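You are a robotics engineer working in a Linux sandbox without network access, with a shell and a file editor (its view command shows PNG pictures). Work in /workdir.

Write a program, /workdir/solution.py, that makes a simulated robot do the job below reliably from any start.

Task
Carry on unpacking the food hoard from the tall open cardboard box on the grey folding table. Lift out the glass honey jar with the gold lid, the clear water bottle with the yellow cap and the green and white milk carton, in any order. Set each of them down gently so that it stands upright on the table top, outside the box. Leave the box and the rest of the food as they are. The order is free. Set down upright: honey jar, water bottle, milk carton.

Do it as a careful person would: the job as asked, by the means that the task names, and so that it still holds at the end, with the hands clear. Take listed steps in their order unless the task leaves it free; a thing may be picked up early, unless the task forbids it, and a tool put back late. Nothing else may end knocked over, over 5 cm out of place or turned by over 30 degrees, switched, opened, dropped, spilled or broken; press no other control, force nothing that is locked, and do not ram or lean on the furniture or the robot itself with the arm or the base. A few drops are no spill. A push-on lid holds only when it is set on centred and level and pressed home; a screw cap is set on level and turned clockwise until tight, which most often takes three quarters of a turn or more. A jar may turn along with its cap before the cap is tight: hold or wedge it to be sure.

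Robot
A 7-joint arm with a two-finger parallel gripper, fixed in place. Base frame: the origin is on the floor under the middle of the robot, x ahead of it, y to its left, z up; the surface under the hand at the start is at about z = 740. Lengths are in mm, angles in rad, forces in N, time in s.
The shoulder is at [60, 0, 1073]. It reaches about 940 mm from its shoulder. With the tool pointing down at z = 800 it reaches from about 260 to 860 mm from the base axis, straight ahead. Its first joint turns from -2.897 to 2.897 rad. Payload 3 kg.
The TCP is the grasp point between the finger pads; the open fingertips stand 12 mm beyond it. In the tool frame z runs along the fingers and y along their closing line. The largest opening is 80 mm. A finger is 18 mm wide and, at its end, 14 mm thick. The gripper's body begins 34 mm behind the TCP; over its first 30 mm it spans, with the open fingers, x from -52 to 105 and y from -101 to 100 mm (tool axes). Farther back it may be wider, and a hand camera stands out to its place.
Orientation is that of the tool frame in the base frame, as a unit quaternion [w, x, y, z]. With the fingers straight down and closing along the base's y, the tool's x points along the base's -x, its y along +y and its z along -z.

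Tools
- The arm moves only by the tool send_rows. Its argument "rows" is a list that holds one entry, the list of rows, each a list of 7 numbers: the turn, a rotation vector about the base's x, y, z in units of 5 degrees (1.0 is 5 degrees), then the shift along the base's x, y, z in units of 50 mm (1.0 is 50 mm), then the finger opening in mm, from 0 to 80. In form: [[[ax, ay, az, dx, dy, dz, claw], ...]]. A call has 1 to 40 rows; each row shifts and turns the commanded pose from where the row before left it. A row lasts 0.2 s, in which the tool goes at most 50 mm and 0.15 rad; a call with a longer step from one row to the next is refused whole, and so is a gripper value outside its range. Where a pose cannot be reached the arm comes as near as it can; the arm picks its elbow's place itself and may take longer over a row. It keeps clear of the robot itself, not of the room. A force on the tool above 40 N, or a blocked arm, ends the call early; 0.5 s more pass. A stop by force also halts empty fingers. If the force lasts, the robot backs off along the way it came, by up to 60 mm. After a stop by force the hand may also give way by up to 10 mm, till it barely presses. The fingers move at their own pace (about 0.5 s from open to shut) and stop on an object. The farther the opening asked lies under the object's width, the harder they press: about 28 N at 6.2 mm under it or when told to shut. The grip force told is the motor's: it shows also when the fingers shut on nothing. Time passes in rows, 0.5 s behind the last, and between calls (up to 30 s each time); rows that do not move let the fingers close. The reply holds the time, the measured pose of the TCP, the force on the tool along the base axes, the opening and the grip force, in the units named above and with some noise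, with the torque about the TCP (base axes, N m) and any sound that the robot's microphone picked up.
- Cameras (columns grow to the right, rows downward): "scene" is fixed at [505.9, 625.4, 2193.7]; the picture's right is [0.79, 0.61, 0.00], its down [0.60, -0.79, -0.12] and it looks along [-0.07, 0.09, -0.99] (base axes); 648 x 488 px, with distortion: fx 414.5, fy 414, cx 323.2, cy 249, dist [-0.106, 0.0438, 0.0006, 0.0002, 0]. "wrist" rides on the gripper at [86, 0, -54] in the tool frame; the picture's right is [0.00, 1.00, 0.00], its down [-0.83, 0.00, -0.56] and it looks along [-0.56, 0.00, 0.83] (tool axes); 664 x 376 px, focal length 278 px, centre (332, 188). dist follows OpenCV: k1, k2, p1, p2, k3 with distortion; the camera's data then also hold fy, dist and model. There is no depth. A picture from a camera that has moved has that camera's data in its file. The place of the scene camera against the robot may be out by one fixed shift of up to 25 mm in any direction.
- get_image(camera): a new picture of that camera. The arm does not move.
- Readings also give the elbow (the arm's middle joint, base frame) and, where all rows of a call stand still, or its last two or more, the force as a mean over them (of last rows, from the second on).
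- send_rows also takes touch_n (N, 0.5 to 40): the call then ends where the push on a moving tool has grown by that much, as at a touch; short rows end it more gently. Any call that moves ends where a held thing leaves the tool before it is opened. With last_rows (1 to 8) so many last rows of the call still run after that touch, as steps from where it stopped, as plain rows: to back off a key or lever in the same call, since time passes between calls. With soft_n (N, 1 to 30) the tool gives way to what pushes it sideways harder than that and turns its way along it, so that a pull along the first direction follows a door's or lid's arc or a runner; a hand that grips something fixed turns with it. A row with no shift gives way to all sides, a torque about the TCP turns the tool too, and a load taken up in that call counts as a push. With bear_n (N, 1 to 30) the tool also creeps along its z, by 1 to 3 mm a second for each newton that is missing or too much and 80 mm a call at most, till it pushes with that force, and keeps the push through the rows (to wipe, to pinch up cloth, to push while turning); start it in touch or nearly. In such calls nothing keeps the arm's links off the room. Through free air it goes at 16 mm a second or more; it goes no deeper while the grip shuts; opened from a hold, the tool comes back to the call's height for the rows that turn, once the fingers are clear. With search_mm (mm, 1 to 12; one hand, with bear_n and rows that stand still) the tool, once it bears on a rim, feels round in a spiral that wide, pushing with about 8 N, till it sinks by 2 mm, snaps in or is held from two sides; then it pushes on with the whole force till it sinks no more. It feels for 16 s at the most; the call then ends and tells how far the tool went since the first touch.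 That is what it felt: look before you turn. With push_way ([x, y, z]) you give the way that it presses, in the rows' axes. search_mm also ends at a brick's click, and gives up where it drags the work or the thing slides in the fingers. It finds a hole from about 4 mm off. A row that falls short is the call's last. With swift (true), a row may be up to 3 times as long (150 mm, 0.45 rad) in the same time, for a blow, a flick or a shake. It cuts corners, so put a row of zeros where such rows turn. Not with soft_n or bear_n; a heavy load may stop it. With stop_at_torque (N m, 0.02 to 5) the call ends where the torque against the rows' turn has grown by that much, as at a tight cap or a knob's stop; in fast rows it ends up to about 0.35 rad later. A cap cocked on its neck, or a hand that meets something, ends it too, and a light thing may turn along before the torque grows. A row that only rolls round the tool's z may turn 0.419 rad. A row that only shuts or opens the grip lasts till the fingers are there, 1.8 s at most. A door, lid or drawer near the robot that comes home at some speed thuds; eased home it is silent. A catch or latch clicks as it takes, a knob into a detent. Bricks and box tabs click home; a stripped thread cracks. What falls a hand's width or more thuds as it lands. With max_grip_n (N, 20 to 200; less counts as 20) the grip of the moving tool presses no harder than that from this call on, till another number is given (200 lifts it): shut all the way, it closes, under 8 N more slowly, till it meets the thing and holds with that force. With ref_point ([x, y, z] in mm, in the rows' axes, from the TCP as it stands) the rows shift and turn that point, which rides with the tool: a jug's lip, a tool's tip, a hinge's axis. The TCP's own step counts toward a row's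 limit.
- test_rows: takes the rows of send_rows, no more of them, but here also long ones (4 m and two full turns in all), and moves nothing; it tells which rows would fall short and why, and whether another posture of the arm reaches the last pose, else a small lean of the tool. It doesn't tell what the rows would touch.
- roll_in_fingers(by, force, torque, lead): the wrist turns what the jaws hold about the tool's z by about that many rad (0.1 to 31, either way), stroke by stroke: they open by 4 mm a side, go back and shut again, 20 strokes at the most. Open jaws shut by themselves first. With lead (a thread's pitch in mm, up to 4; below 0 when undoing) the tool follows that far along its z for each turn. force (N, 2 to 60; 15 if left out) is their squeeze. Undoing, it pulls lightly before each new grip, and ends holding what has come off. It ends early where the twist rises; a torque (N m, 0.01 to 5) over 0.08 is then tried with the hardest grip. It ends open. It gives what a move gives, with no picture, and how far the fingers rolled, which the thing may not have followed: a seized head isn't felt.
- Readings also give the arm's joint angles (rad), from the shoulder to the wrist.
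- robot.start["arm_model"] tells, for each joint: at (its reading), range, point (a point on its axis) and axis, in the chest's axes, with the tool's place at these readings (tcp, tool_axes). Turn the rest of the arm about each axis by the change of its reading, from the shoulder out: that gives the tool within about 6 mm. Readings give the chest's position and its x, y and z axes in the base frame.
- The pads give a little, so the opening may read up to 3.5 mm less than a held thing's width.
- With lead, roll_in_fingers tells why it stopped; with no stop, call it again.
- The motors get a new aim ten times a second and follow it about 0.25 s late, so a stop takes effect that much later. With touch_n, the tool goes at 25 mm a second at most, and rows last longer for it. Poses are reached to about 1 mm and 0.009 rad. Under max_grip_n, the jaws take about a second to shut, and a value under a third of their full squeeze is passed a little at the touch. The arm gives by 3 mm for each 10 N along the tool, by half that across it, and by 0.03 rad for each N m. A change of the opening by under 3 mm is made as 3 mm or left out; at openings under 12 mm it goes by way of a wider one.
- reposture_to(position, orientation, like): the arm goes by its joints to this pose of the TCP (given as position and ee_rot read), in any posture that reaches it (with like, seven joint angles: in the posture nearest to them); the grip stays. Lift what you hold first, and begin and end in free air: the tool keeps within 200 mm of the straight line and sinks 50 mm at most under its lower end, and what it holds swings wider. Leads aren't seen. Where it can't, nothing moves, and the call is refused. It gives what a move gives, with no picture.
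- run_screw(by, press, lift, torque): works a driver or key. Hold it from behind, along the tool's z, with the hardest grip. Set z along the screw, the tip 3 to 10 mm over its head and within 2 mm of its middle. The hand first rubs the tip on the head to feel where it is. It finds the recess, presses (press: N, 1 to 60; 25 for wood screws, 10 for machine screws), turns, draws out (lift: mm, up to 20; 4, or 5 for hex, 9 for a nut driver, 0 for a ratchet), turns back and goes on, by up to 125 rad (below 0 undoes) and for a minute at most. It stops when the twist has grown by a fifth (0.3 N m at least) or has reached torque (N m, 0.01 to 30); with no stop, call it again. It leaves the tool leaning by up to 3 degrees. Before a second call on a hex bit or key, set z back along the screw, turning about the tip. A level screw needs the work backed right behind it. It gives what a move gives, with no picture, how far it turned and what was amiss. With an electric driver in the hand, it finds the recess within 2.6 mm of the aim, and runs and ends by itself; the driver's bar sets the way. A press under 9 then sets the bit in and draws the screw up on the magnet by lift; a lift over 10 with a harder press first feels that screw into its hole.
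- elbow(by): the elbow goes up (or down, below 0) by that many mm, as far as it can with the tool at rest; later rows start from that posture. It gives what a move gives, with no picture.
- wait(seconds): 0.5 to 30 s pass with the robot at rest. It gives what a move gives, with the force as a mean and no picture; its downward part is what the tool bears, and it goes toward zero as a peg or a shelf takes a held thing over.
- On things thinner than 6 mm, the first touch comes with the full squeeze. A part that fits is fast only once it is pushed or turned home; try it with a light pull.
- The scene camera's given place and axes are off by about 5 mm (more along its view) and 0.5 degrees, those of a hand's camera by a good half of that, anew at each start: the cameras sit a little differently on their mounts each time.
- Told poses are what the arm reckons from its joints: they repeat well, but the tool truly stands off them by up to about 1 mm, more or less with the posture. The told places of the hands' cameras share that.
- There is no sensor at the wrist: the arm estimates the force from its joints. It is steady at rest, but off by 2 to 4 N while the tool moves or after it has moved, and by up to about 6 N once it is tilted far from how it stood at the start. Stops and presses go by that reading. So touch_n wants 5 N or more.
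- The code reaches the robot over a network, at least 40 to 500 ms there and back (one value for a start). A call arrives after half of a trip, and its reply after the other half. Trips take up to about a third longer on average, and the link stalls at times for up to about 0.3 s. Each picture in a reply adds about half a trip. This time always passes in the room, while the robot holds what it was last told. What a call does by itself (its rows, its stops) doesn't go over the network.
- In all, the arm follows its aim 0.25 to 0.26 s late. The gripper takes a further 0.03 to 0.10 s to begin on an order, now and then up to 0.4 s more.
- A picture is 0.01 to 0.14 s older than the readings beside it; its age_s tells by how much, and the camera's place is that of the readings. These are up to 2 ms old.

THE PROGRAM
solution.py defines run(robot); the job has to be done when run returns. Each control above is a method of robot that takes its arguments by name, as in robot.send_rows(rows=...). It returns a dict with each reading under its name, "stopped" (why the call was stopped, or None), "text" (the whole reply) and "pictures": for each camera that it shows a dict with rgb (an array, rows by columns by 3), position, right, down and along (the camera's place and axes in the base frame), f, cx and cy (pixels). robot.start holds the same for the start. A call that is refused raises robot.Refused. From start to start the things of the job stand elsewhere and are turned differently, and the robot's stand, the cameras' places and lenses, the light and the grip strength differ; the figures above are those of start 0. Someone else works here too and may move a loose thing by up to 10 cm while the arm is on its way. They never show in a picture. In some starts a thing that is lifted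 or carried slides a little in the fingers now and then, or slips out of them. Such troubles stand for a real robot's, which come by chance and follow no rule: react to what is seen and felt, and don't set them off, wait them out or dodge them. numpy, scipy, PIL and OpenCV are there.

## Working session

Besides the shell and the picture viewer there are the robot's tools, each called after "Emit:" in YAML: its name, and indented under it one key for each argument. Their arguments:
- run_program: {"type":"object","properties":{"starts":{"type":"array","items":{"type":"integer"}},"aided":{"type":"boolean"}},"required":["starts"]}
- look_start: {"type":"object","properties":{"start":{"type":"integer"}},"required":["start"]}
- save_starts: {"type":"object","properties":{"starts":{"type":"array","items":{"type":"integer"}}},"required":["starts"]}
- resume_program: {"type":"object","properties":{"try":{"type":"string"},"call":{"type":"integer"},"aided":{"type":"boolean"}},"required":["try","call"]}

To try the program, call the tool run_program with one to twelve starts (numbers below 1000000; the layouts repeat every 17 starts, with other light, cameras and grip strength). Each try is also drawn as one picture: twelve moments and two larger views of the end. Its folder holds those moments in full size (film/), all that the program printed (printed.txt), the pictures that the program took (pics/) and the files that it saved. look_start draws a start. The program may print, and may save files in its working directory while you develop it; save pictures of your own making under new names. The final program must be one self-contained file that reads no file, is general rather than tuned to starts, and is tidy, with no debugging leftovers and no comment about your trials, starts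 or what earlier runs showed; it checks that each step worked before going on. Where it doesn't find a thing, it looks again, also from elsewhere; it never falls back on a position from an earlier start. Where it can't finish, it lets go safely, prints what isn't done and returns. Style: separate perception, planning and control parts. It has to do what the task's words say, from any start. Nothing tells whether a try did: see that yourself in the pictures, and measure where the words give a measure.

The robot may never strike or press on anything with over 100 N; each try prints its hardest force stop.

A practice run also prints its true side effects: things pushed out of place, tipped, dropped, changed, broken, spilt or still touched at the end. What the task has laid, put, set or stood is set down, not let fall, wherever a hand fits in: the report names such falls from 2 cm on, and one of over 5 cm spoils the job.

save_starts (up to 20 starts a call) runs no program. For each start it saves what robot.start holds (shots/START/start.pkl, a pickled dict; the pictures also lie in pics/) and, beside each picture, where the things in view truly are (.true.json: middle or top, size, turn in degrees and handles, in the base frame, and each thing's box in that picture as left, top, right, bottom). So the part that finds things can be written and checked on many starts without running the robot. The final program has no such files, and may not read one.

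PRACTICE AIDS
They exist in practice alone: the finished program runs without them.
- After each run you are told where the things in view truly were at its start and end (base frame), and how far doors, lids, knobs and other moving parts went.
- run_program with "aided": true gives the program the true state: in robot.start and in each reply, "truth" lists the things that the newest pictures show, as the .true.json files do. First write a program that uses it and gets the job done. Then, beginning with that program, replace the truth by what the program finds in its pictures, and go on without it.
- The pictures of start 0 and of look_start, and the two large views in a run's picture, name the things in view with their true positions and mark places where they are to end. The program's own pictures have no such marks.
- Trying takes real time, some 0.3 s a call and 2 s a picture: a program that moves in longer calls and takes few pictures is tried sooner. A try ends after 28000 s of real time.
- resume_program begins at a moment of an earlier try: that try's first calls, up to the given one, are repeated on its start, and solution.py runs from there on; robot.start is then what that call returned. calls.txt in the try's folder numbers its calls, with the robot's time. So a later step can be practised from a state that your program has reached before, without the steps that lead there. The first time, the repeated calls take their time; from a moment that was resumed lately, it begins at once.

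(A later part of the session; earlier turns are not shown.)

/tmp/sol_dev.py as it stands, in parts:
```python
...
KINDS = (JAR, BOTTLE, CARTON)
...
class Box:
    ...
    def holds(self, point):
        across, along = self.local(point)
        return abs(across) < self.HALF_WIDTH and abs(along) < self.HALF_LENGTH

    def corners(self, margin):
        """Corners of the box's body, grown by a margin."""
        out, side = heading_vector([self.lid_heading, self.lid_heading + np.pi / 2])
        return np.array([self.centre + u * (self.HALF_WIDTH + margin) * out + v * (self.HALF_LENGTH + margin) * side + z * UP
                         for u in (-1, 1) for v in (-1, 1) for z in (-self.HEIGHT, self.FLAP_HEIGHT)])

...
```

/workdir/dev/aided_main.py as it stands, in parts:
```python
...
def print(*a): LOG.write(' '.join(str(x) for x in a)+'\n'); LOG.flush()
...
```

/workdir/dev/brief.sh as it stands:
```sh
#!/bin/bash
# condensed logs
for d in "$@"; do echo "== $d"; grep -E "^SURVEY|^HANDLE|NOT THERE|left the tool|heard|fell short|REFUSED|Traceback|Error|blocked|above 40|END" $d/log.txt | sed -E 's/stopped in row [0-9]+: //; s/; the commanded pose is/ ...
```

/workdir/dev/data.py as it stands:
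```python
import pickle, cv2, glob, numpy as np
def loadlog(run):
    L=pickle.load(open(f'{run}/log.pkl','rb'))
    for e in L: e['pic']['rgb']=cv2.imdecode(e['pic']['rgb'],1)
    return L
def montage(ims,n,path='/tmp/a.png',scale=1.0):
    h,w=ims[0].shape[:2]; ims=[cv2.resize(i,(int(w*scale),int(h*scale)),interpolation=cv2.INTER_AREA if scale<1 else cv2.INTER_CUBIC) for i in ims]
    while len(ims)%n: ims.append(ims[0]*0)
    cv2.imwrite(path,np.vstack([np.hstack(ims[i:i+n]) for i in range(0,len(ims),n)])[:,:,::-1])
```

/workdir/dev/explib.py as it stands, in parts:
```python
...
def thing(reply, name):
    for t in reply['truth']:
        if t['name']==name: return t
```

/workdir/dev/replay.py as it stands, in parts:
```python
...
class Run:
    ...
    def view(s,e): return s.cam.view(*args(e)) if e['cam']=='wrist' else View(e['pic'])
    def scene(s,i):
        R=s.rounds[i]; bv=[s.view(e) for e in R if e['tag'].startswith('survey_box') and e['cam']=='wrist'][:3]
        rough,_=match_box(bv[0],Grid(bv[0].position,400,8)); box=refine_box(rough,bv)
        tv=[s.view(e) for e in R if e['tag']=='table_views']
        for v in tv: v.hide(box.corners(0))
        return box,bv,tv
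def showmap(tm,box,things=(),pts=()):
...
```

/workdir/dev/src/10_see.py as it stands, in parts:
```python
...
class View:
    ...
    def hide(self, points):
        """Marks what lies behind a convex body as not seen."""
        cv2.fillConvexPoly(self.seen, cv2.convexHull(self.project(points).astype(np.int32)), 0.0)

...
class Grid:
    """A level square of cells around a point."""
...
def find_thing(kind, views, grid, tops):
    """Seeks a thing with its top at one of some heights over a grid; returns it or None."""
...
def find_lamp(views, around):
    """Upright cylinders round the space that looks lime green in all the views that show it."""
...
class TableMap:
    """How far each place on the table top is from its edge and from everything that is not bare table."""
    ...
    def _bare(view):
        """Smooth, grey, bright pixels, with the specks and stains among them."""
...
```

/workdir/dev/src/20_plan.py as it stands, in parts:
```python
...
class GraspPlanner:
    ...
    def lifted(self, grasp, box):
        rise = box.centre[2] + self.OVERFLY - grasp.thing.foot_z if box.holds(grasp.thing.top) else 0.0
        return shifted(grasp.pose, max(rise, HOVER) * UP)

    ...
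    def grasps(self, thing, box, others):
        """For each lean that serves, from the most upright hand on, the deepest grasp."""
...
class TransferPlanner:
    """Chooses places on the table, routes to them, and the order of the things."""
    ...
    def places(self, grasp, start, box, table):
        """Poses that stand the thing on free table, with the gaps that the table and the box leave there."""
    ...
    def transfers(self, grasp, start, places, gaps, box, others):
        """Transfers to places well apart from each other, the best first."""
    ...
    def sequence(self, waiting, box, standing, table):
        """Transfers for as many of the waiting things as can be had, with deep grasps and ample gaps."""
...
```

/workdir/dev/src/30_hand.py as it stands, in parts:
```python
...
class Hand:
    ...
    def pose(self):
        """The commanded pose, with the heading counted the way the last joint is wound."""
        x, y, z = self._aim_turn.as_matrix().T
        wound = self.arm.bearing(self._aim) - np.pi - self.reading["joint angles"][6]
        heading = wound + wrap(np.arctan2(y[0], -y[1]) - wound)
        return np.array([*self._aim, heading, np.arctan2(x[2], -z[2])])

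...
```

View /tmp/a.png

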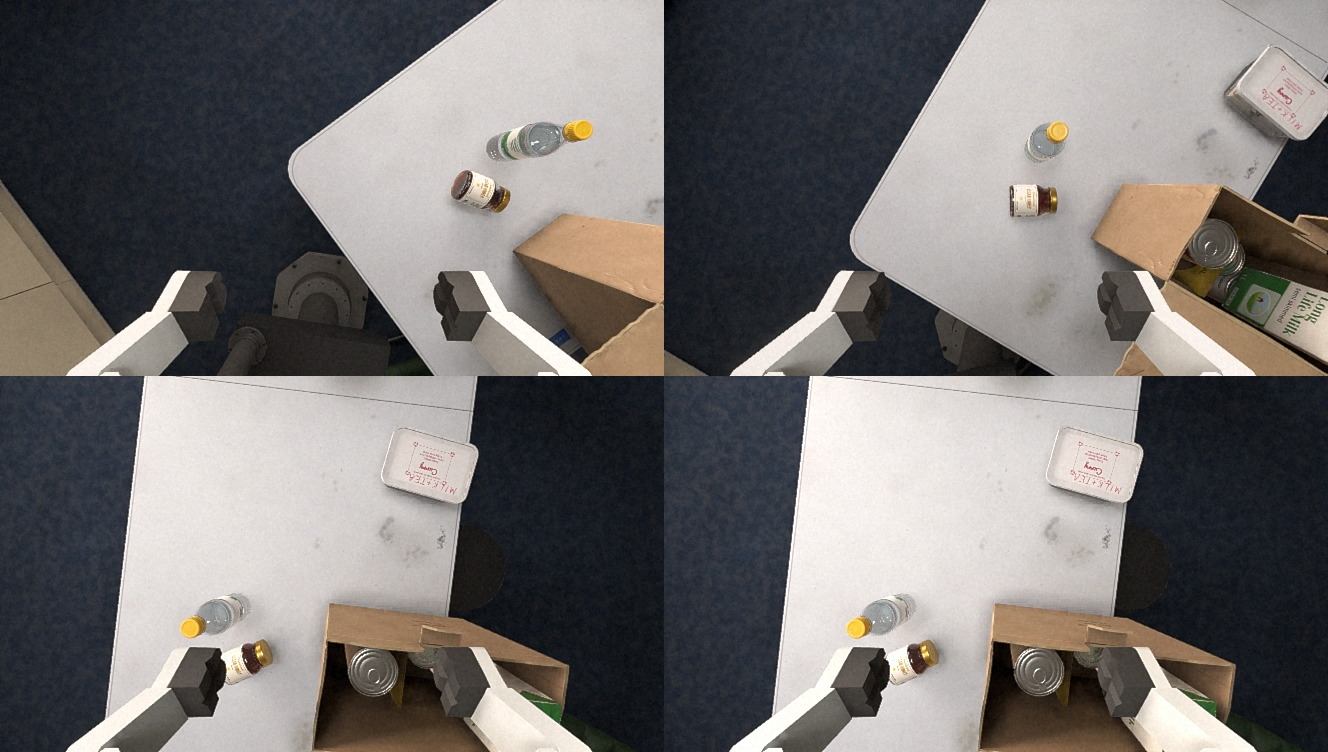

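Emit:
run_program:
  starts: [19,20,21,23,24,25,26,27,28,29,30,31]
  aided: true

```text
start 19: the program ran to its end; ended at 244 s after 128 calls; force stops 0; side effects: none; picture: runs/018_start19/film.png
truly, at the start (base frame, mm): honey jar middle [-12.0, 737.0, 1011.0], turned -90.0 degrees; folding table top [-155.0, 890.0, 740.0], turned -90.0 degrees; water bottle middle [105.0, 757.0, 960.0], turned -90.0 degrees; long life milk carton middle [174.0, 717.0, 955.0], turned -90.0 degrees; tuck flap middle [51.0, 517.0, 1047.0], turned to 3.0 degrees (shut 0.0, open 90.0); cardboard box lid middle [58.0, 590.0, 1029.0], turned to 180.1 degrees (shut 0.0, open 180.0); lid middle [-12.0, 737.0, 1056.0], turned -90.0 degrees; lid middle [105.0, 757.0, 1063.0], turned -90.0 degrees; lid middle [174.0, 717.0, 1054.0], turned -90.0 degrees; can of kidney beans middle [-13.0, 743.0, 908.0], turned 20.0 degrees; locking tab middle [65.0, 818.0, 1001.0], turned to -0.0 degrees (shut 0.0, open 90.0); locking tongue middle [65.0, 830.0, 1017.0], turned to -6.0 degrees (shut 0.0, open 60.0); tall cardboard box middle [63.0, 732.0, 885.0], turned -90.0 degrees; trail meal pouch middle [45.0, 732.0, 838.0], turned -90.0 degrees
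truly, at the end (base frame, mm): honey jar middle [-278.0, 574.0, 788.0], turned -46.0 degrees; folding table top [-155.0, 890.0, 740.0], turned -90.0 degrees; water bottle middle [-414.0, 579.0, 846.0], turned -47.0 degrees; long life milk carton middle [-279.0, 733.0, 841.0], turned -65.0 degrees; lid middle [-414.0, 579.0, 950.0], turned -47.0 degrees; lid middle [-279.0, 733.0, 941.0], turned -65.0 degrees; lid middle [-278.0, 574.0, 832.0], turned -46.0 degrees
truly, parts that move: tuck flap turns from 0 (shut) to 90 (open) degrees: 3 at the start, 3 to 3 on the way, 3 at the end; cardboard box lid turns from 0 (shut) to 180 (open) degrees: 180.1 at the start, 180.1 to 180.5 on the way, 180.5 at the end; locking tab turns from 0 (shut) to 90 (open) degrees: -0 at the start, -0.1 to -0 on the way, -0.1 at the end; locking tongue turns from 0 (shut) to 60 (open) degrees: -6 at the start, -6 to -6 on the way, -6 at the end
Done: the honey jar, the water bottle and the milk carton stand on the table.

start 20: the program ran to its end; ended at 151 s after 76 calls; force stops 0; side effects: none; picture: runs/018_start20/film.png
truly, at the start (base frame, mm): honey jar middle [225.0, -812.0, 1011.0], turned 0.0 degrees; folding table top [160.0, -955.0, 740.0], turned 0.0 degrees; water bottle middle [205.0, -695.0, 960.0], turned 0.0 degrees; long life milk carton middle [245.0, -627.0, 955.0], turned 0.0 degrees; lid middle [205.0, -695.0, 1063.0], turned 0.0 degrees; locking tongue middle [132.0, -735.0, 1017.0], turned to -6.0 degrees (shut 0.0, open 60.0); lid middle [245.0, -627.0, 1054.0], turned 0.0 degrees; locking tab middle [144.0, -735.0, 1001.0], turned to -0.0 degrees (shut 0.0, open 90.0); lid middle [225.0, -812.0, 1056.0], turned 0.0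 degrees
truly, at the end (base frame, mm): honey jar middle [-9.0, -679.0, 788.0], turned -18.0 degrees; folding table top [160.0, -955.0, 740.0], turned 0.0 degrees; water bottle middle [-329.0, -719.0, 846.0], turned -40.0 degrees; long life milk carton middle [243.0, -644.0, 955.0], turned 0.0 degrees; lid middle [243.0, -644.0, 1054.0], turned 0.0 degrees; locking tongue middle [132.0, -735.0, 1017.0], turned to -6.0 degrees (shut 0.0, open 60.0); locking tab middle [144.0, -735.0, 1001.0], turned to -0.1 degrees (shut 0.0, open 90.0); cardboard box lid middle [372.0, -742.0, 1028.0], turned to 180.4 degrees (shut 0.0, open 180.0); tuck flap middle [445.0, -749.0, 1046.0], turned to 3.0 degrees (shut 0.0, open 90.0); can of kidney beans middle [218.0, -814.0, 908.0], turned 110.0 degrees; tall cardboard box middle [230.0, -737.0, 885.0], turned 0.0 degrees; trail meal pouch middle [230.0, -755.0, 838.0], turned 0.0 degrees; can of tomatoes middle [204.0, -696.0, 798.0], turned 0.0 degrees; can of tomatoes middle [245.0, -627.0, 798.0], turned 0.0 degrees; lid middle [-9.0, -679.0, 832.0], turned -18.0 degrees
truly, parts that move: locking tongue turns from 0 (shut) to 60 (open) degrees: -6 at the start, -6 to -6 on the way, -6 at the end; locking tab turns from 0 (shut) to 90 (open) degrees: -0 at the start, -0.1 to -0 on the way, -0.1 at the end; cardboard box lid turns from 0 (shut) to 180 (open) degrees: 180.1 at the start, 180.1 to 180.4 on the way, 180.4 at the end; tuck flap turns from 0 (shut) to 90 (open) degrees: 3 at the start, 3 to 3 on the way, 3 at the end; lamp shade turns from -50 (shut) to 40 (open) degrees: 0 at the start, 0 to 0 on the way, 0 at the end; lamp neck turns from -35 (shut) to 30 (open) degrees: 0.2 at the start, 0.2 to 0.2 on the way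, 0.2 at the end
Not done: not seen upright on the table: milk carton.

start 21: the program ran to its end; ended at 254 s after 116 calls; force stops 0; side effects: none; picture: runs/018_start21/film.png
truly, at the start (base frame, mm): honey jar middle [406.0, 592.0, 1011.0], turned -135.0 degrees; folding table top [555.0, 774.0, 740.0], turned -135.0 degrees; water bottle middle [503.0, 523.0, 960.0], turned -135.0 degrees; long life milk carton middle [523.0, 446.0, 955.0], turned -135.0 degrees; tuck flap middle [295.0, 391.0, 1047.0], turned to 3.0 degrees (shut 0.0, open 90.0); lid middle [523.0, 446.0, 1054.0], turned -135.0 degrees; cardboard box lid middle [351.0, 438.0, 1029.0], turned to 180.1 degrees (shut 0.0, open 180.0); lid middle [503.0, 523.0, 1063.0], turned -135.0 degrees
truly, at the end (base frame, mm): honey jar middle [74.0, 675.0, 788.0], turned -121.0 degrees; folding table top [555.0, 774.0, 740.0], turned -135.0 degrees; water bottle middle [196.0, 743.0, 846.0], turned -112.0 degrees; long life milk carton middle [293.0, 817.0, 841.0], turned -106.0 degrees; cardboard box lid middle [351.0, 438.0, 1028.0], turned to 180.5 degrees (shut 0.0, open 180.0); locking tongue middle [526.0, 602.0, 1017.0], turned to -6.0 degrees (shut 0.0, open 60.0); locking tab middle [518.0, 594.0, 1001.0], turned to -0.1 degrees (shut 0.0, open 90.0); tuck flap middle [295.0, 391.0, 1046.0], turned to 3.0 degrees (shut 0.0, open 90.0); can of kidney beans middle [409.0, 597.0, 908.0], turned -25.0 degrees; tall cardboard box middle [455.0, 535.0, 885.0], turned -135.0 degrees; trail meal pouch middle [442.0, 548.0, 838.0], turned -135.0 degrees; can of tomatoes middle [523.0, 446.0, 798.0], turned -135.0 degrees; can of tomatoes middle [503.0, 523.0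, 798.0], turned -135.0 degrees; can of kidney beans middle [410.0, 597.0, 798.0], turned -95.0 degrees
truly, parts that move: tuck flap turns from 0 (shut) to 90 (open) degrees: 3 at the start, 3 to 3 on the way, 3 at the end; cardboard box lid turns from 0 (shut) to 180 (open) degrees: 180.1 at the start, 180.1 to 180.5 on the way, 180.5 at the end; locking tongue turns from 0 (shut) to 60 (open) degrees: -6 at the start, -6 to -6 on the way, -6 at the end; locking tab turns from 0 (shut) to 90 (open) degrees: -0 at the start, -0.1 to -0 on the way, -0.1 at the end
Done: the honey jar, the water bottle and the milk carton stand on the table.

start 23: the program ran to its end; ended at 239 s after 127 calls; force stops 0; side effects: none; picture: runs/018_start23/film.png
truly, at the start (base frame, mm): honey jar middle [613.0, 631.0, 1011.0], turned -135.0 degrees; folding table top [555.0, 774.0, 740.0], turned -135.0 degrees; water bottle middle [710.0, 562.0, 960.0], turned -135.0 degrees; long life milk carton middle [730.0, 485.0, 955.0], turned -135.0 degrees; tuck flap middle [502.0, 430.0, 1047.0], turned to 3.0 degrees (shut 0.0, open 90.0); cardboard box lid middle [558.0, 477.0, 1029.0], turned to 180.1 degrees (shut 0.0, open 180.0); lid middle [613.0, 631.0, 1056.0], turned -135.0 degrees
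truly, at the end (base frame, mm): honey jar middle [346.0, 760.0, 788.0], turned -112.0 degrees; folding table top [555.0, 774.0, 740.0], turned -135.0 degrees; water bottle middle [219.0, 694.0, 846.0], turned -100.0 degrees; cardboard box lid middle [558.0, 477.0, 1028.0], turned to 180.4 degrees (shut 0.0, open 180.0); tuck flap middle [502.0, 430.0, 1046.0], turned to 3.0 degrees (shut 0.0, open 90.0); locking tongue middle [733.0, 641.0, 1017.0], turned to -6.0 degrees (shut 0.0, open 60.0); locking tab middle [725.0, 633.0, 1001.0], turned to -0.1 degrees (shut 0.0, open 90.0); can of kidney beans middle [617.0, 636.0, 908.0], turned -25.0 degrees; tall cardboard box middle [663.0, 573.0, 885.0], turned -135.0 degrees; trail meal pouch middle [650.0, 586.0, 838.0], turned -135.0 degrees; can of kidney beans middle [617.0, 636.0, 798.0], turned -95.0 degrees; can of tomatoes middle [710.0, 562.0, 798.0], turned -135.0 degrees; lid middle [219.0, 694.0, 950.0], turned -100.0 degrees; can of tomatoes middle [730.0, 485.0, 798.0], turned -135.0 degrees; lid middle [346.0, 760.0, 832.0], turned -112.0 degrees
truly, parts that move: tuck flap turns from 0 (shut) to 90 (open) degrees: 3 at the start, 3 to 3 on the way, 3 at the end; cardboard box lid turns from 0 (shut) to 180 (open) degrees: 180.1 at the start, 180.1 to 180.4 on the way, 180.4 at the end; locking tongue turns from 0 (shut) to 60 (open) degrees: -6 at the start, -6 to -6 on the way, -6 at the end; locking tab turns from 0 (shut) to 90 (open) degrees: -0 at the start, -0.1 to -0 on the way, -0.1 at the end
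Done: the honey jar, the water bottle and the milk carton stand on the table.

start 24: the program ran to its end; ended at 225 s after 112 calls; force stops 0; side effects: none; picture: runs/018_start24/film.png
truly, at the start (base frame, mm): honey jar middle [471.0, 597.0, 1011.0], turned -135.0 degrees; folding table top [590.0, 810.0, 740.0], turned -135.0 degrees; water bottle middle [568.0, 529.0, 960.0], turned -135.0 degrees; long life milk carton middle [588.0, 452.0, 955.0], turned -135.0 degrees; tuck flap middle [360.0, 397.0, 1047.0], turned to 3.0 degrees (shut 0.0, open 90.0); lid middle [588.0, 452.0, 1054.0], turned -135.0 degrees; cardboard box lid middle [416.0, 444.0, 1029.0], turned to 180.1 degrees (shut 0.0, open 180.0)
truly, at the end (base frame, mm): honey jar middle [146.0, 620.0, 788.0], turned -174.0 degrees; folding table top [590.0, 810.0, 740.0], turned -135.0 degrees; water bottle middle [218.0, 821.0, 846.0], turned -102.0 degrees; long life milk carton middle [260.0, 701.0, 841.0], turned -106.0 degrees; lid middle [260.0, 701.0, 941.0], turned -106.0 degrees; lid middle [218.0, 821.0, 950.0], turned -102.0 degrees; tuck flap middle [360.0, 397.0, 1045.0], turned to 3.0 degrees (shut 0.0, open 90.0); cardboard box lid middle [416.0, 444.0, 1028.0], turned to 180.9 degrees (shut 0.0, open 180.0); lid middle [146.0, 620.0, 832.0], turned -174.0 degrees; can of kidney beans middle [474.0, 602.0, 908.0], turned -25.0 degrees; locking tongue middle [591.0, 608.0, 1017.0], turned to -6.0 degrees (shut 0.0, open 60.0); locking tab middle [582.0, 600.0, 1001.0], turned to -0.1 degrees (shut 0.0, open 90.0)
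truly, parts that move: tuck flap turns from 0 (shut) to 90 (open) degrees: 3 at the start, 3 to 3 on the way, 3 at the end; cardboard box lid turns from 0 (shut) to 180 (open) degrees: 180.1 at the start, 180.1 to 180.9 on the way, 180.9 at the end; locking tongue turns from 0 (shut) to 60 (open) degrees: -6 at the start, -6 to -6 on the way, -6 at the end; locking tab turns from 0 (shut) to 90 (open) degrees: -0 at the start, -0.1 to -0 on the way, -0.1 at the end
Done: the honey jar, the water bottle and the milk carton stand on the table.

start 25: the program ran to its end; ended at 234 s after 122 calls; force stops 0; side effects: none; picture: runs/018_start25/film.png
truly, at the start (base frame, mm): honey jar middle [438.0, 560.0, 1011.0], turned -135.0 degrees; folding table top [555.0, 774.0, 740.0], turned -135.0 degrees; water bottle middle [534.0, 491.0, 960.0], turned -135.0 degrees; long life milk carton middle [555.0, 414.0, 955.0], turned -135.0 degrees; tuck flap middle [326.0, 360.0, 1047.0], turned to 3.0 degrees (shut 0.0, open 90.0); cardboard box lid middle [383.0, 406.0, 1029.0], turned to 180.1 degrees (shut 0.0, open 180.0); lid middle [438.0, 560.0, 1056.0], turned -135.0 degrees
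truly, at the end (base frame, mm): honey jar middle [147.0, 724.0, 788.0], turned -168.0 degrees; folding table top [555.0, 774.0, 740.0], turned -135.0 degrees; water bottle middle [289.0, 762.0, 846.0], turned -107.0 degrees; long life milk carton middle [47.0, 584.0, 841.0], turned -179.0 degrees; lid middle [47.0, 584.0, 941.0], turned -179.0 degrees; lid middle [289.0, 762.0, 950.0], turned -107.0 degrees; lid middle [147.0, 724.0, 832.0], turned -168.0 degrees; tuck flap middle [326.0, 359.0, 1047.0], turned to 3.0 degrees (shut 0.0, open 90.0); cardboard box lid middle [383.0, 406.0, 1028.0], turned to 180.4 degrees (shut 0.0, open 180.0)
truly, parts that move: tuck flap turns from 0 (shut) to 90 (open) degrees: 3 at the start, 3 to 3 on the way, 3 at the end; cardboard box lid turns from 0 (shut) to 180 (open) degrees: 180.1 at the start, 180.1 to 180.4 on the way, 180.4 at the end; locking tongue turns from 0 (shut) to 60 (open) degrees: -6 at the start, -6 to -6 on the way, -6 at the end; locking tab turns from 0 (shut) to 90 (open) degrees: -0 at the start, -0.1 to -0 on the way, -0.1 at the end
Done: the honey jar, the water bottle and the milk carton stand on the table.

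start 26: the program ran to its end; ended at 217 s after 116 calls; force stops 0; side effects: none; picture: runs/018_start26/film.png
truly, at the start (base frame, mm): honey jar middle [576.0, 523.0, 1011.0], turned -135.0 degrees; folding table top [590.0, 739.0, 740.0], turned -135.0 degrees; water bottle middle [672.0, 454.0, 960.0], turned -135.0 degrees; long life milk carton middle [693.0, 377.0, 955.0], turned -135.0 degrees; tuck flap middle [464.0, 322.0, 1047.0], turned to 3.0 degrees (shut 0.0, open 90.0); cardboard box lid middle [521.0, 369.0, 1029.0], turned to 180.1 degrees (shut 0.0, open 180.0)
truly, at the end (base frame, mm): honey jar middle [305.0, 626.0, 788.0], turned -97.0 degrees; folding table top [590.0, 739.0, 740.0], turned -135.0 degrees; water bottle middle [210.0, 725.0, 846.0], turned -94.0 degrees; long life milk carton middle [406.0, 766.0, 841.0], turned -114.0 degrees; cardboard box lid middle [521.0, 369.0, 1028.0], turned to 180.4 degrees (shut 0.0, open 180.0); tuck flap middle [464.0, 322.0, 1047.0], turned to 3.0 degrees (shut 0.0, open 90.0); locking tongue middle [696.0, 533.0, 1017.0], turned to -6.0 degrees (shut 0.0, open 60.0); locking tab middle [687.0, 525.0, 1001.0], turned to -0.1 degrees (shut 0.0, open 90.0); can of kidney beans middle [579.0, 527.0, 908.0], turned -25.0 degrees; tall cardboard box middle [625.0, 465.0, 885.0], turned -135.0 degrees; trail meal pouch middle [612.0, 478.0, 838.0], turned -135.0 degrees; lid middle [406.0, 766.0, 941.0], turned -114.0 degrees; can of kidney beans middle [579.0, 528.0, 798.0], turned -95.0 degrees; can of tomatoes middle [672.0, 454.0, 798.0], turned -135.0 degrees; lid middle [305.0, 626.0, 832.0], turned -97.0 degrees; can of tomatoes middle [693.0, 377.0,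 798.0], turned -135.0 degrees
truly, parts that move: tuck flap turns from 0 (shut) to 90 (open) degrees: 3 at the start, 3 to 3 on the way, 3 at the end; cardboard box lid turns from 0 (shut) to 180 (open) degrees: 180.1 at the start, 180.1 to 180.4 on the way, 180.4 at the end; locking tongue turns from 0 (shut) to 60 (open) degrees: -6 at the start, -6 to -6 on the way, -6 at the end; locking tab turns from 0 (shut) to 90 (open) degrees: -0 at the start, -0.1 to -0 on the way, -0.1 at the end
Done: the honey jar, the water bottle and the milk carton stand on the table.

start 27: the program ran to its end; ended at 237 s after 133 calls; force stops 0; side effects: none; picture: runs/018_start27/film.png
truly, at the start (base frame, mm): honey jar middle [655.0, 90.0, 1011.0], turned 180.0 degrees; folding table top [890.0, 155.0, 740.0], turned -180.0 degrees; water bottle middle [675.0, -27.0, 960.0], turned 180.0 degrees; long life milk carton middle [635.0, -95.0, 955.0], turned -180.0 degrees; lid middle [635.0, -95.0, 1054.0], turned -180.0 degrees; tuck flap middle [435.0, 27.0, 1047.0], turned to 3.0 degrees (shut 0.0, open 90.0); cardboard box lid middle [508.0, 20.0, 1029.0], turned to 180.1 degrees (shut 0.0, open 180.0); lid middle [675.0, -27.0, 1063.0], turned 180.0 degrees; lid middle [655.0, 90.0, 1056.0], turned -180.0 degrees; locking tongue middle [748.0, 13.0, 1017.0], turned to -6.0 degrees (shut 0.0, open 60.0); locking tab middle [736.0, 13.0, 1001.0], turned to -0.0 degrees (shut 0.0, open 90.0); tall cardboard box middle [650.0, 15.0, 885.0], turned -180.0 degrees; can of kidney beans middle [661.0, 91.0, 908.0], turned -70.0 degrees
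truly, at the end (base frame, mm): honey jar middle [690.0, 395.0, 788.0], turned 144.0 degrees; folding table top [890.0, 155.0, 740.0], turned -180.0 degrees; water bottle middle [793.0, 297.0, 846.0], turned -153.0 degrees; long life milk carton middle [510.0, 358.0, 841.0], turned -141.0 degrees; cardboard box lid middle [508.0, 21.0, 1028.0], turned to 180.6 degrees (shut 0.0, open 180.0); locking tongue middle [748.0, 14.0, 1017.0], turned to -6.0 degrees (shut 0.0, open 60.0); locking tab middle [736.0, 14.0, 1001.0], turned to -0.1 degrees (shut 0.0, open 90.0); tuck flap middle [435.0, 28.0, 1046.0], turned to 3.0 degrees (shut 0.0, open 90.0); can of kidney beans middle [662.0, 92.0, 908.0], turned -70.0 degrees; tall cardboard box middle [650.0, 16.0, 885.0], turned -180.0 degrees; trail meal pouch middle [650.0, 34.0, 838.0], turned 180.0 degrees; can of tomatoes middle [636.0, -95.0, 798.0], turned 180.0 degrees; can of tomatoes middle [676.0, -25.0, 798.0], turned 180.0 degrees; can of kidney beans middle [662.0, 92.0, 798.0], turned -140.0 degrees
truly, parts that move: tuck flap turns from 0 (shut) to 90 (open) degrees: 3 at the start, 3 to 3 on the way, 3 at the end; cardboard box lid turns from 0 (shut) to 180 (open) degrees: 180.1 at the start, 180.1 to 180.6 on the way, 180.6 at the end; locking tongue turns from 0 (shut) to 60 (open) degrees: -6 at the start, -6 to -6 on the way, -6 at the end; locking tab turns from 0 (shut) to 90 (open) degrees: -0 at the start, -0.1 to -0 on the way, -0.1 at the end
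Done: the honey jar, the water bottle and the milk carton stand on the table.

start 28: the program ran to its end; ended at 234 s after 116 calls; force stops 0; side effects: none; picture: runs/018_start28/film.png
truly, at the start (base frame, mm): honey jar middle [494.0, 511.0, 1011.0], turned -135.0 degrees; folding table top [590.0, 810.0, 740.0], turned -135.0 degrees; water bottle middle [590.0, 443.0, 960.0], turned -135.0 degrees; long life milk carton middle [611.0, 366.0, 955.0], turned -135.0 degrees; tuck flap middle [382.0, 311.0, 1047.0], turned to 3.0 degrees (shut 0.0, open 90.0); cardboard box lid middle [439.0, 357.0, 1029.0], turned to 180.1 degrees (shut 0.0, open 180.0); lid middle [494.0, 511.0, 1056.0], turned -135.0 degrees
truly, at the end (base frame, mm): honey jar middle [124.0, 734.0, 788.0], turned -100.0 degrees; folding table top [590.0, 810.0, 740.0], turned -135.0 degrees; water bottle middle [323.0, 699.0, 846.0], turned -103.0 degrees; long life milk carton middle [203.0, 574.0, 841.0], turned -104.0 degrees; cardboard box lid middle [439.0, 357.0, 1028.0], turned to 180.5 degrees (shut 0.0, open 180.0); locking tongue middle [614.0, 522.0, 1017.0], turned to -6.0 degrees (shut 0.0, open 60.0); tuck flap middle [382.0, 311.0, 1046.0], turned to 3.0 degrees (shut 0.0, open 90.0); locking tab middle [605.0, 513.0, 1001.0], turned to -0.1 degrees (shut 0.0, open 90.0); can of kidney beans middle [497.0, 516.0, 908.0], turned -25.0 degrees; tall cardboard box middle [543.0, 454.0, 885.0], turned -135.0 degrees; lid middle [323.0, 699.0, 950.0], turned -103.0 degrees; lid middle [203.0, 574.0, 941.0], turned -104.0 degrees; trail meal pouch middle [530.0, 467.0, 838.0], turned -135.0 degrees; can of kidney beans middle [497.0, 517.0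, 798.0], turned -95.0 degrees; can of tomatoes middle [590.0, 443.0, 798.0], turned -135.0 degrees; can of tomatoes middle [611.0, 366.0, 798.0], turned -135.0 degrees
truly, parts that move: tuck flap turns from 0 (shut) to 90 (open) degrees: 3 at the start, 3 to 3 on the way, 3 at the end; cardboard box lid turns from 0 (shut) to 180 (open) degrees: 180.1 at the start, 180.1 to 180.5 on the way, 180.5 at the end; locking tongue turns from 0 (shut) to 60 (open) degrees: -6 at the start, -6 to -6 on the way, -6 at the end; locking tab turns from 0 (shut) to 90 (open) degrees: -0 at the start, -0.1 to -0 on the way, -0.1 at the end
Done: the honey jar, the water bottle and the milk carton stand on the table.

start 29: the program ran to its end; ended at 254 s after 116 calls; force stops 0; side effects: none; picture: runs/018_start29/film.png
truly, at the start (base frame, mm): honey jar middle [655.0, 91.0, 1011.0], turned 180.0 degrees; folding table top [890.0, 155.0, 740.0], turned 180.0 degrees; water bottle middle [675.0, -26.0, 960.0], turned 180.0 degrees; long life milk carton middle [635.0, -95.0, 955.0], turned 180.0 degrees; tuck flap middle [435.0, 28.0, 1047.0], turned to 3.0 degrees (shut 0.0, open 90.0); cardboard box lid middle [508.0, 21.0, 1029.0], turned to 180.1 degrees (shut 0.0, open 180.0); lid middle [635.0, -95.0, 1054.0], turned 180.0 degrees
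truly, at the end (base frame, mm): honey jar middle [692.0, 396.0, 788.0], turned 143.0 degrees; folding table top [890.0, 155.0, 740.0], turned 180.0 degrees; water bottle middle [794.0, 297.0, 846.0], turned -156.0 degrees; long life milk carton middle [529.0, 335.0, 841.0], turned -144.0 degrees; cardboard box lid middle [508.0, 21.0, 1028.0], turned to 180.6 degrees (shut 0.0, open 180.0); locking tongue middle [748.0, 14.0, 1017.0], turned to -6.0 degrees (shut 0.0, open 60.0); locking tab middle [736.0, 14.0, 1001.0], turned to -0.1 degrees (shut 0.0, open 90.0); tuck flap middle [435.0, 28.0, 1046.0], turned to 3.0 degrees (shut 0.0, open 90.0); can of kidney beans middle [662.0, 92.0, 908.0], turned -70.0 degrees; tall cardboard box middle [650.0, 16.0, 885.0], turned 180.0 degrees; trail meal pouch middle [650.0, 34.0, 838.0], turned 180.0 degrees; can of tomatoes middle [635.0, -95.0, 798.0], turned 180.0 degrees; can of tomatoes middle [675.0, -26.0, 798.0], turned 180.0 degrees; can of kidney beans middle [662.0, 92.0, 798.0], turned -140.0 degrees
truly, parts that move: tuck flap turns from 0 (shut) to 90 (open) degrees: 3 at the start, 3 to 3 on the way, 3 at the end; cardboard box lid turns from 0 (shut) to 180 (open) degrees: 180.1 at the start, 180.1 to 180.6 on the way, 180.6 at the end; locking tongue turns from 0 (shut) to 60 (open) degrees: -6 at the start, -6 to -6 on the way, -6 at the end; locking tab turns from 0 (shut) to 90 (open) degrees: -0 at the start, -0.1 to -0 on the way, -0.1 at the end
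Done: the honey jar, the water bottle and the milk carton stand on the table.

start 30: the program ran to its end; ended at 277 s after 121 calls; force stops 0; side effects: none; picture: runs/018_start30/film.png
truly, at the start (base frame, mm): honey jar middle [501.0, 448.0, 1011.0], turned -135.0 degrees; folding table top [590.0, 739.0, 740.0], turned -135.0 degrees; water bottle middle [598.0, 380.0, 960.0], turned -135.0 degrees; long life milk carton middle [619.0, 303.0, 955.0], turned -135.0 degrees; tuck flap middle [390.0, 248.0, 1047.0], turned to 3.0 degrees (shut 0.0, open 90.0); cardboard box lid middle [447.0, 295.0, 1029.0], turned to 180.1 degrees (shut 0.0, open 180.0); lid middle [501.0, 448.0, 1056.0], turned -135.0 degrees; lid middle [619.0, 303.0, 1054.0], turned -135.0 degrees; lid middle [598.0, 380.0, 1063.0], turned -135.0 degrees; can of kidney beans middle [505.0, 453.0, 908.0], turned -25.0 degrees; locking tab middle [613.0, 450.0, 1001.0], turned to -0.0 degrees (shut 0.0, open 90.0); locking tongue middle [622.0, 459.0, 1017.0], turned to -6.0 degrees (shut 0.0, open 60.0); tall cardboard box middle [551.0, 391.0, 885.0], turned -135.0 degrees; plastic ruler middle [441.0, 169.0, 741.0], turned -134.0 degrees; trail meal pouch middle [538.0, 404.0, 838.0], turned -135.0 degrees
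truly, at the end (base frame, mm): honey jar middle [171.0, 713.0, 788.0], turned -99.0 degrees; folding table top [590.0, 739.0, 740.0], turned -135.0 degrees; water bottle middle [369.0, 672.0, 846.0], turned -102.0 degrees; long life milk carton middle [250.0, 552.0, 841.0], turned -109.0 degrees; cardboard box lid middle [447.0, 295.0, 1028.0], turned to 180.5 degrees (shut 0.0, open 180.0); locking tongue middle [622.0, 459.0, 1017.0], turned to -6.0 degrees (shut 0.0, open 60.0); tuck flap middle [390.0, 248.0, 1046.0], turned to 3.0 degrees (shut 0.0, open 90.0); locking tab middle [613.0, 450.0, 1001.0], turned to -0.1 degrees (shut 0.0, open 90.0); can of kidney beans middle [505.0, 453.0, 908.0], turned -25.0 degrees; tall cardboard box middle [551.0, 391.0, 885.0], turned -135.0 degrees; lid middle [250.0, 552.0, 941.0], turned -109.0 degrees; lid middle [369.0, 672.0, 950.0], turned -102.0 degrees; trail meal pouch middle [538.0, 404.0, 838.0], turned -135.0 degrees; can of kidney beans middle [505.0, 454.0, 798.0], turned -95.0 degrees; can of tomatoes middle [598.0, 380.0, 798.0], turned -135.0 degrees; can of tomatoes middle [619.0, 303.0, 798.0], turned -135.0 degrees
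truly, parts that move: tuck flap turns from 0 (shut) to 90 (open) degrees: 3 at the start, 3 to 3 on the way, 3 at the end; cardboard box lid turns from 0 (shut) to 180 (open) degrees: 180.1 at the start, 180.1 to 180.5 on the way, 180.5 at the end; locking tab turns from 0 (shut) to 90 (open) degrees: -0 at the start, -0.1 to -0 on the way, -0.1 at the end; locking tongue turns from 0 (shut) to 60 (open) degrees: -6 at the start, -6 to -6 on the way, -6 at the end
Done: the honey jar, the water bottle and the milk carton stand on the table.

start 31: the program ran to its end; ended at 243 s after 126 calls; force stops 0; side effects: none; picture: runs/018_start31/film.png
truly, at the start (base frame, mm): honey jar middle [544.0, 491.0, 1011.0], turned -135.0 degrees; folding table top [590.0, 739.0, 740.0], turned -135.0 degrees; water bottle middle [641.0, 422.0, 960.0], turned -135.0 degrees; long life milk carton middle [661.0, 345.0, 955.0], turned -135.0 degrees; tuck flap middle [433.0, 290.0, 1047.0], turned to 3.0 degrees (shut 0.0, open 90.0); cardboard box lid middle [489.0, 337.0, 1029.0], turned to 180.1 degrees (shut 0.0, open 180.0); lid middle [544.0, 491.0, 1056.0], turned -135.0 degrees
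truly, at the end (base frame, mm): honey jar middle [175.0, 715.0, 788.0], turned -99.0 degrees; folding table top [590.0, 739.0, 740.0], turned -135.0 degrees; water bottle middle [374.0, 677.0, 846.0], turned -105.0 degrees; long life milk carton middle [255.0, 555.0, 841.0], turned -109.0 degrees; cardboard box lid middle [489.0, 337.0, 1028.0], turned to 180.5 degrees (shut 0.0, open 180.0); locking tongue middle [664.0, 501.0, 1017.0], turned to -6.0 degrees (shut 0.0, open 60.0); locking tab middle [655.0, 493.0, 1001.0], turned to -0.1 degrees (shut 0.0, open 90.0); tuck flap middle [433.0, 290.0, 1046.0], turned to 3.0 degrees (shut 0.0, open 90.0); can of kidney beans middle [547.0, 496.0, 908.0], turned -25.0 degrees; lid middle [374.0, 677.0, 950.0], turned -105.0 degrees; tall cardboard box middle [593.0, 433.0, 885.0], turned -135.0 degrees; lid middle [255.0, 555.0, 941.0], turned -109.0 degrees; trail meal pouch middle [580.0, 446.0, 838.0], turned -135.0 degrees; can of kidney beans middle [548.0, 496.0, 798.0], turned -95.0 degrees; can of tomatoes middle [641.0, 422.0, 798.0], turned -135.0 degrees; can of tomatoes middle [661.0, 345.0, 798.0], turned -135.0 degrees
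truly, parts that move: tuck flap turns from 0 (shut) to 90 (open) degrees: 3 at the start, 3 to 3 on the way, 3 at the end; cardboard box lid turns from 0 (shut) to 180 (open) degrees: 180.1 at the start, 180.1 to 180.5 on the way, 180.5 at the end; locking tongue turns from 0 (shut) to 60 (open) degrees: -6 at the start, -6 to -6 on the way, -6 at the end; locking tab turns from 0 (shut) to 90 (open) degrees: -0 at the start, -0.1 to -0 on the way, -0.1 at the end
Done: the honey jar, the water bottle and the milk carton stand on the table.
```

```bash
cd /workdir; dev/brief.sh runs/018_start20; cat > /tmp/m.py <<'E'
import sys; sys.path.insert(0,'dev')
from replay import *
R=Run(sys.argv[1]); ims=[]
box,bv,tv=R.scene(0); tm=TableMap(tv,box.centre)
sv=[R.view(e) for e in R.L if e['cam']=='scene']
lamp=find_lamp(tv+sv[:1],box.centre)
m=showmap(tm,box,lamp); m2=showmap(TableMap(sv,box.centre),box)
H=376
row=[cv2.resize(m,(H,H)),cv2.resize(m2,(H,H)),cv2.resize(sv[0].rgb.astype(np.uint8),(576,H))]
top=np.hstack(row)
bot=np.hstack([tv[0].rgb.astype(np.uint8),(np.dstack([TableMap._bare(tv[0])*255]*3)).astype(np.uint8)])
cv2.imwrite('/tmp/a.png',np.vstack([top,bot])[:,:,::-1])
E
python /tmp/m.py runs/018_start20
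```

```text
== runs/018_start20
SURVEY t20 ('in', ['jar [-1.3 -1.8 -0.5]', 'bot [-1.4 -1.4 -1.4]', 'car [-1.3  0.1 -1.1]'], 'out', [], 1, 'lamp', 16)
HANDLE honey jar [ 223.4 -812.5 1041.2] h 0 lean 25 open 80.0 short 7.0 rim False place [ -10.5 -678.1  818.7] merit 13
SURVEY t67 ('in', ['bot [-1.3 -1.3 -1.1]', 'car [-1.3  0.1 -1.2]'], 'out', ['jar [-2.2 -0.7 -3.7]'], 1, 'lamp', 16)
HANDLE water bottle [ 203.6 -695.8 1048.9] h 0 lean 10 open 55.0 short 0.0 rim False place [-330.6 -718.   937. ] merit 11
SURVEY t113 ('in', ['car [-1.4  0.2 -1.7]'], 'out', ['jar [-3.2  0.1 -6.6]', 'bot [-3.8 -0.4 -2.1]'], 1, 'lamp', 16)
HANDLE milk carton [ 244.2 -626.8 1047.3] h -107 lean 10 open 80.0 short 20.0 rim True place [   9.5 -818.1  936. ] merit 4
SURVEY t151 ('in', ['car [-1.  -0.9 -1.3]'], 'out', ['jar [-2.2 -0.4 -4.6]', 'bot [-1.7 -0.1 -1. ]'], 1, 'lamp', 16)
END t 151.1
```

View /tmp/a.png

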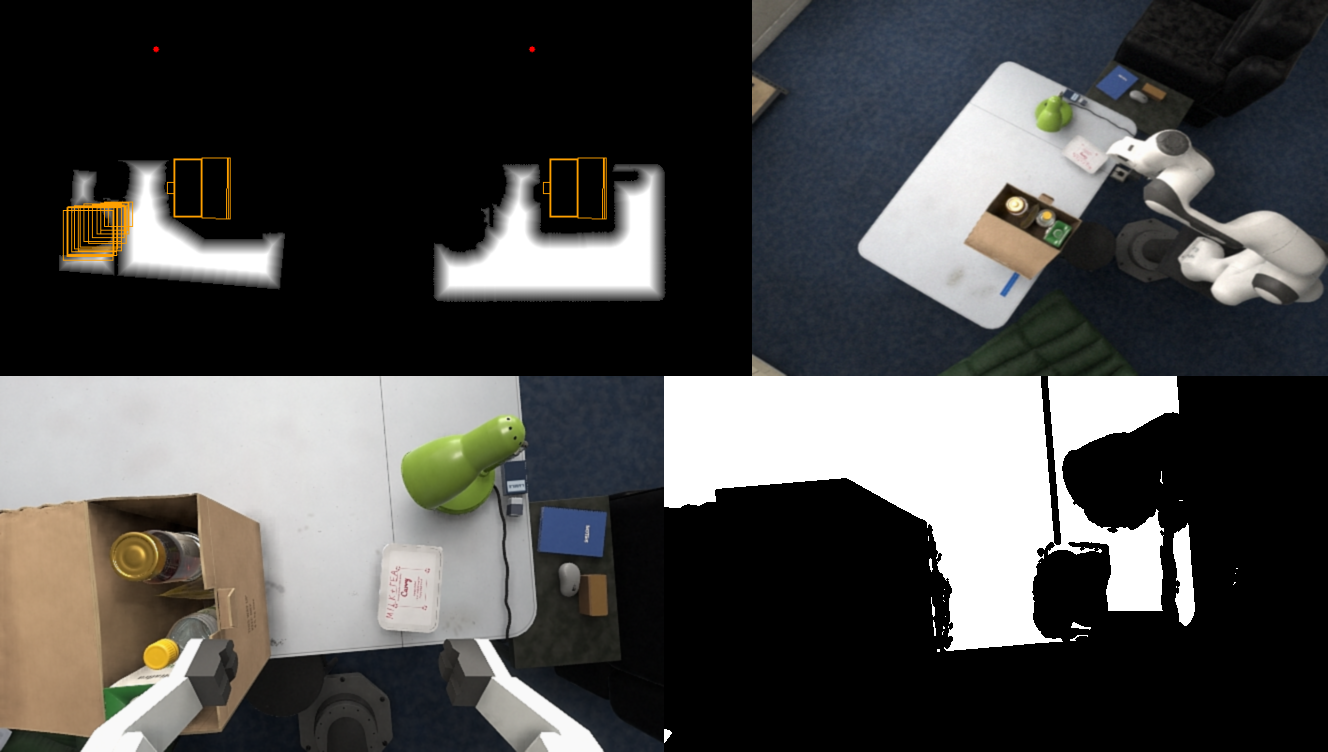

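```bash
cd /workdir; cat dev/testplan.py; cat dev/truthstub.py | head -40; cat > /tmp/p.py <<'E'
import sys; sys.path.insert(0,'dev')
from replay import *
R=Run('runs/018_start20')
sv=[R.view(e) for e in R.L if e['cam']=='scene']
for i in (0,3):
    box,bv,tv=R.scene(i); tm=TableMap(tv,box.centre)
    things=[]
    for k in KINDS:
        t=find_thing(k,bv,Grid(box.centre,200.,3.),box.centre[2]+np.arange(-30,70,8.))
        if t is None or not box.holds(t.top): t=find_thing(k,tv,Grid(box.centre,900.,4.),[740+k.height])
        things.append(t)
    for v in bv: v.hide(box.corners(0))
    for lamp in (find_lamp(tv+sv[:1],box.centre),find_lamp(tv+bv+sv[:1],box.centre)):
        print([(c.top.round().tolist(),round(c.radius)) for c in lamp[::3]])
        P=TransferPlanner(R.arm); t0=time.time()
        w=[t for t in things if box.holds(t.top)]; s=[t for t in things if not box.holds(t.top)]
        S=P.sequence(w,box,s+lamp,tm)
        print(i,'%.1fs'%(time.time()-t0),[(T.grasp.thing.kind.name[-6:],round(np.degrees(T.grasp.pose[4])),T.place[:2].round().tolist(),round(T.merit)) for T in S])
    if i==3:
        for g in P.grasping.grasps(w[0],box,s+lamp):
            st=P.grasping.lifted(g,box); pl,gaps=P.places(g,st,box,tm)
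            print(np.degrees(g.pose[3:]),g.shortfall,len(pl),[(T.place[:2].round().tolist(),round(T.merit)) for T in P.transfers(g,st,pl,gaps,box,s+lamp)])
E
python /tmp/p.py
```

```text
import sys, pickle, json, time
src=''.join(open(f).read() for f in ['dev/src/00_head.py','dev/src/20_plan.py','dev/truthstub.py'])
exec(src)
for i in range(17):
    st=pickle.load(open(f'shots/{i}/start.pkl','rb')); tr=json.load(open(f'shots/{i}/pics/000_scene.true.json'))['things']
    th=truth_things(tr); box=truth_box(th); tab=TruthTable(tr,box); arm=ArmModel(st); pl=TransferPlanner(arm)
    t=time.time(); seq=pl.sequence([th[k] for k in KINDS],box,[],tab)
    print(i,'%.1fs'%(time.time()-t),' | '.join('%s l%d h%d z%d%s ->%s D%d m%d s%d'%(s.grasp.thing.kind.name.split()[1][:3],round(np.degrees(s.grasp.pose[4])),np.degrees(s.grasp.pose[3]-arm.bearing(s.grasp.pose)),s.grasp.pose[2],'R' if s.grasp.stops_at_rim else '',s.place[:2].astype(int),np.linalg.norm(s.place[:2]-[60,0]),s.merit,s.grasp.shortfall) for s in seq))

# ---- development only ----
def truth_things(truth):
    out = {}
    for t in truth:
        k = {'honey jar': JAR, 'water bottle': BOTTLE, 'long life milk carton': CARTON}.get(t['name'])
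        if k: out[k] = Thing(k, np.array([t['centre'][0], t['centre'][1], t['foot_top_z'][0] + k.height]), np.radians(t['yaw']))
    return out
def truth_box(things):
    c = things[CARTON]; y = c.yaw
    return Box(np.array([*(c.top - 15*heading_vector(y) - 110*heading_vector(y+np.pi/2))[:2], 1030.]), y)
class TruthTable:
    def __init__(s, truth, box):
        t = [x for x in truth if x['name']=='folding table'][0]
        g = np.stack(np.meshgrid(np.arange(-900,1000,20.), np.arange(-1000,1000,20.)),-1).reshape(-1,2)
        P = np.column_stack([g, np.full(len(g),760.)])[:,None]; z=np.zeros((1,3))
        y = np.radians(t['yaw'])
        inside = -clearance(P, z, [prism(t['top'], y, 590-60, 350-60, 60, -1e4, 1e4)])
        tray = box.centre - 370*heading_vector(box.lid_heading) + 50*heading_vector(box.lid_heading+np.pi/2)
        d = clearance(P, z, [prism(tray, box.lid_heading, 65, 95, 0, 0, 1e4), prism(box.centre+70*heading_vector(box.lid_heading), box.lid_heading, 150, 160, 0, 0, 1e4)])
        s.g, s.room = g, np.minimum(inside, d)
    def spots(s, room):
        k = s.room > room
        return s.g[k], s.room[k]
[([-302.0, -989.0, 772.0], 132), ([-280.0, -968.0, 848.0], 130), ([-240.0, -958.0, 922.0], 117), ([-201.0, -936.0, 998.0], 99), ([-160.0, -908.0, 1072.0], 76), ([-130.0, -878.0, 1148.0], 63)]
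0 3.8s [('ey jar', 25, [-10.0, -678.0], 13), ('bottle', 20, [-330.0, -738.0], 12), ('carton', 10, [-10.0, -818.0], 5)]
[([-310.0, -978.0, 772.0], 128), ([-280.0, -968.0, 848.0], 130), ([-240.0, -958.0, 922.0], 117), ([-201.0, -936.0, 998.0], 99), ([-160.0, -908.0, 1072.0], 76), ([-130.0, -878.0, 1148.0], 63)]
0 3.9s [('ey jar', 25, [-10.0, -678.0], 13), ('bottle', 20, [-330.0, -738.0], 12), ('carton', 10, [-10.0, -818.0], 5)]
[([-302.0, -989.0, 772.0], 132), ([-280.0, -968.0, 848.0], 130), ([-240.0, -958.0, 922.0], 117), ([-201.0, -936.0, 998.0], 99), ([-160.0, -908.0, 1072.0], 76), ([-130.0, -878.0, 1148.0], 63)]
3 0.1s []
[([-310.0, -978.0, 772.0], 128), ([-290.0, -948.0, 848.0], 124), ([-240.0, -958.0, 922.0], 117), ([-201.0, -936.0, 998.0], 99), ([-160.0, -908.0, 1072.0], 76), ([-130.0, -878.0, 1148.0], 63)]
3 0.1s []
[-180.1    0. ] 1.0 0 []
[-180.1    5. ] 2.0 2 []
```

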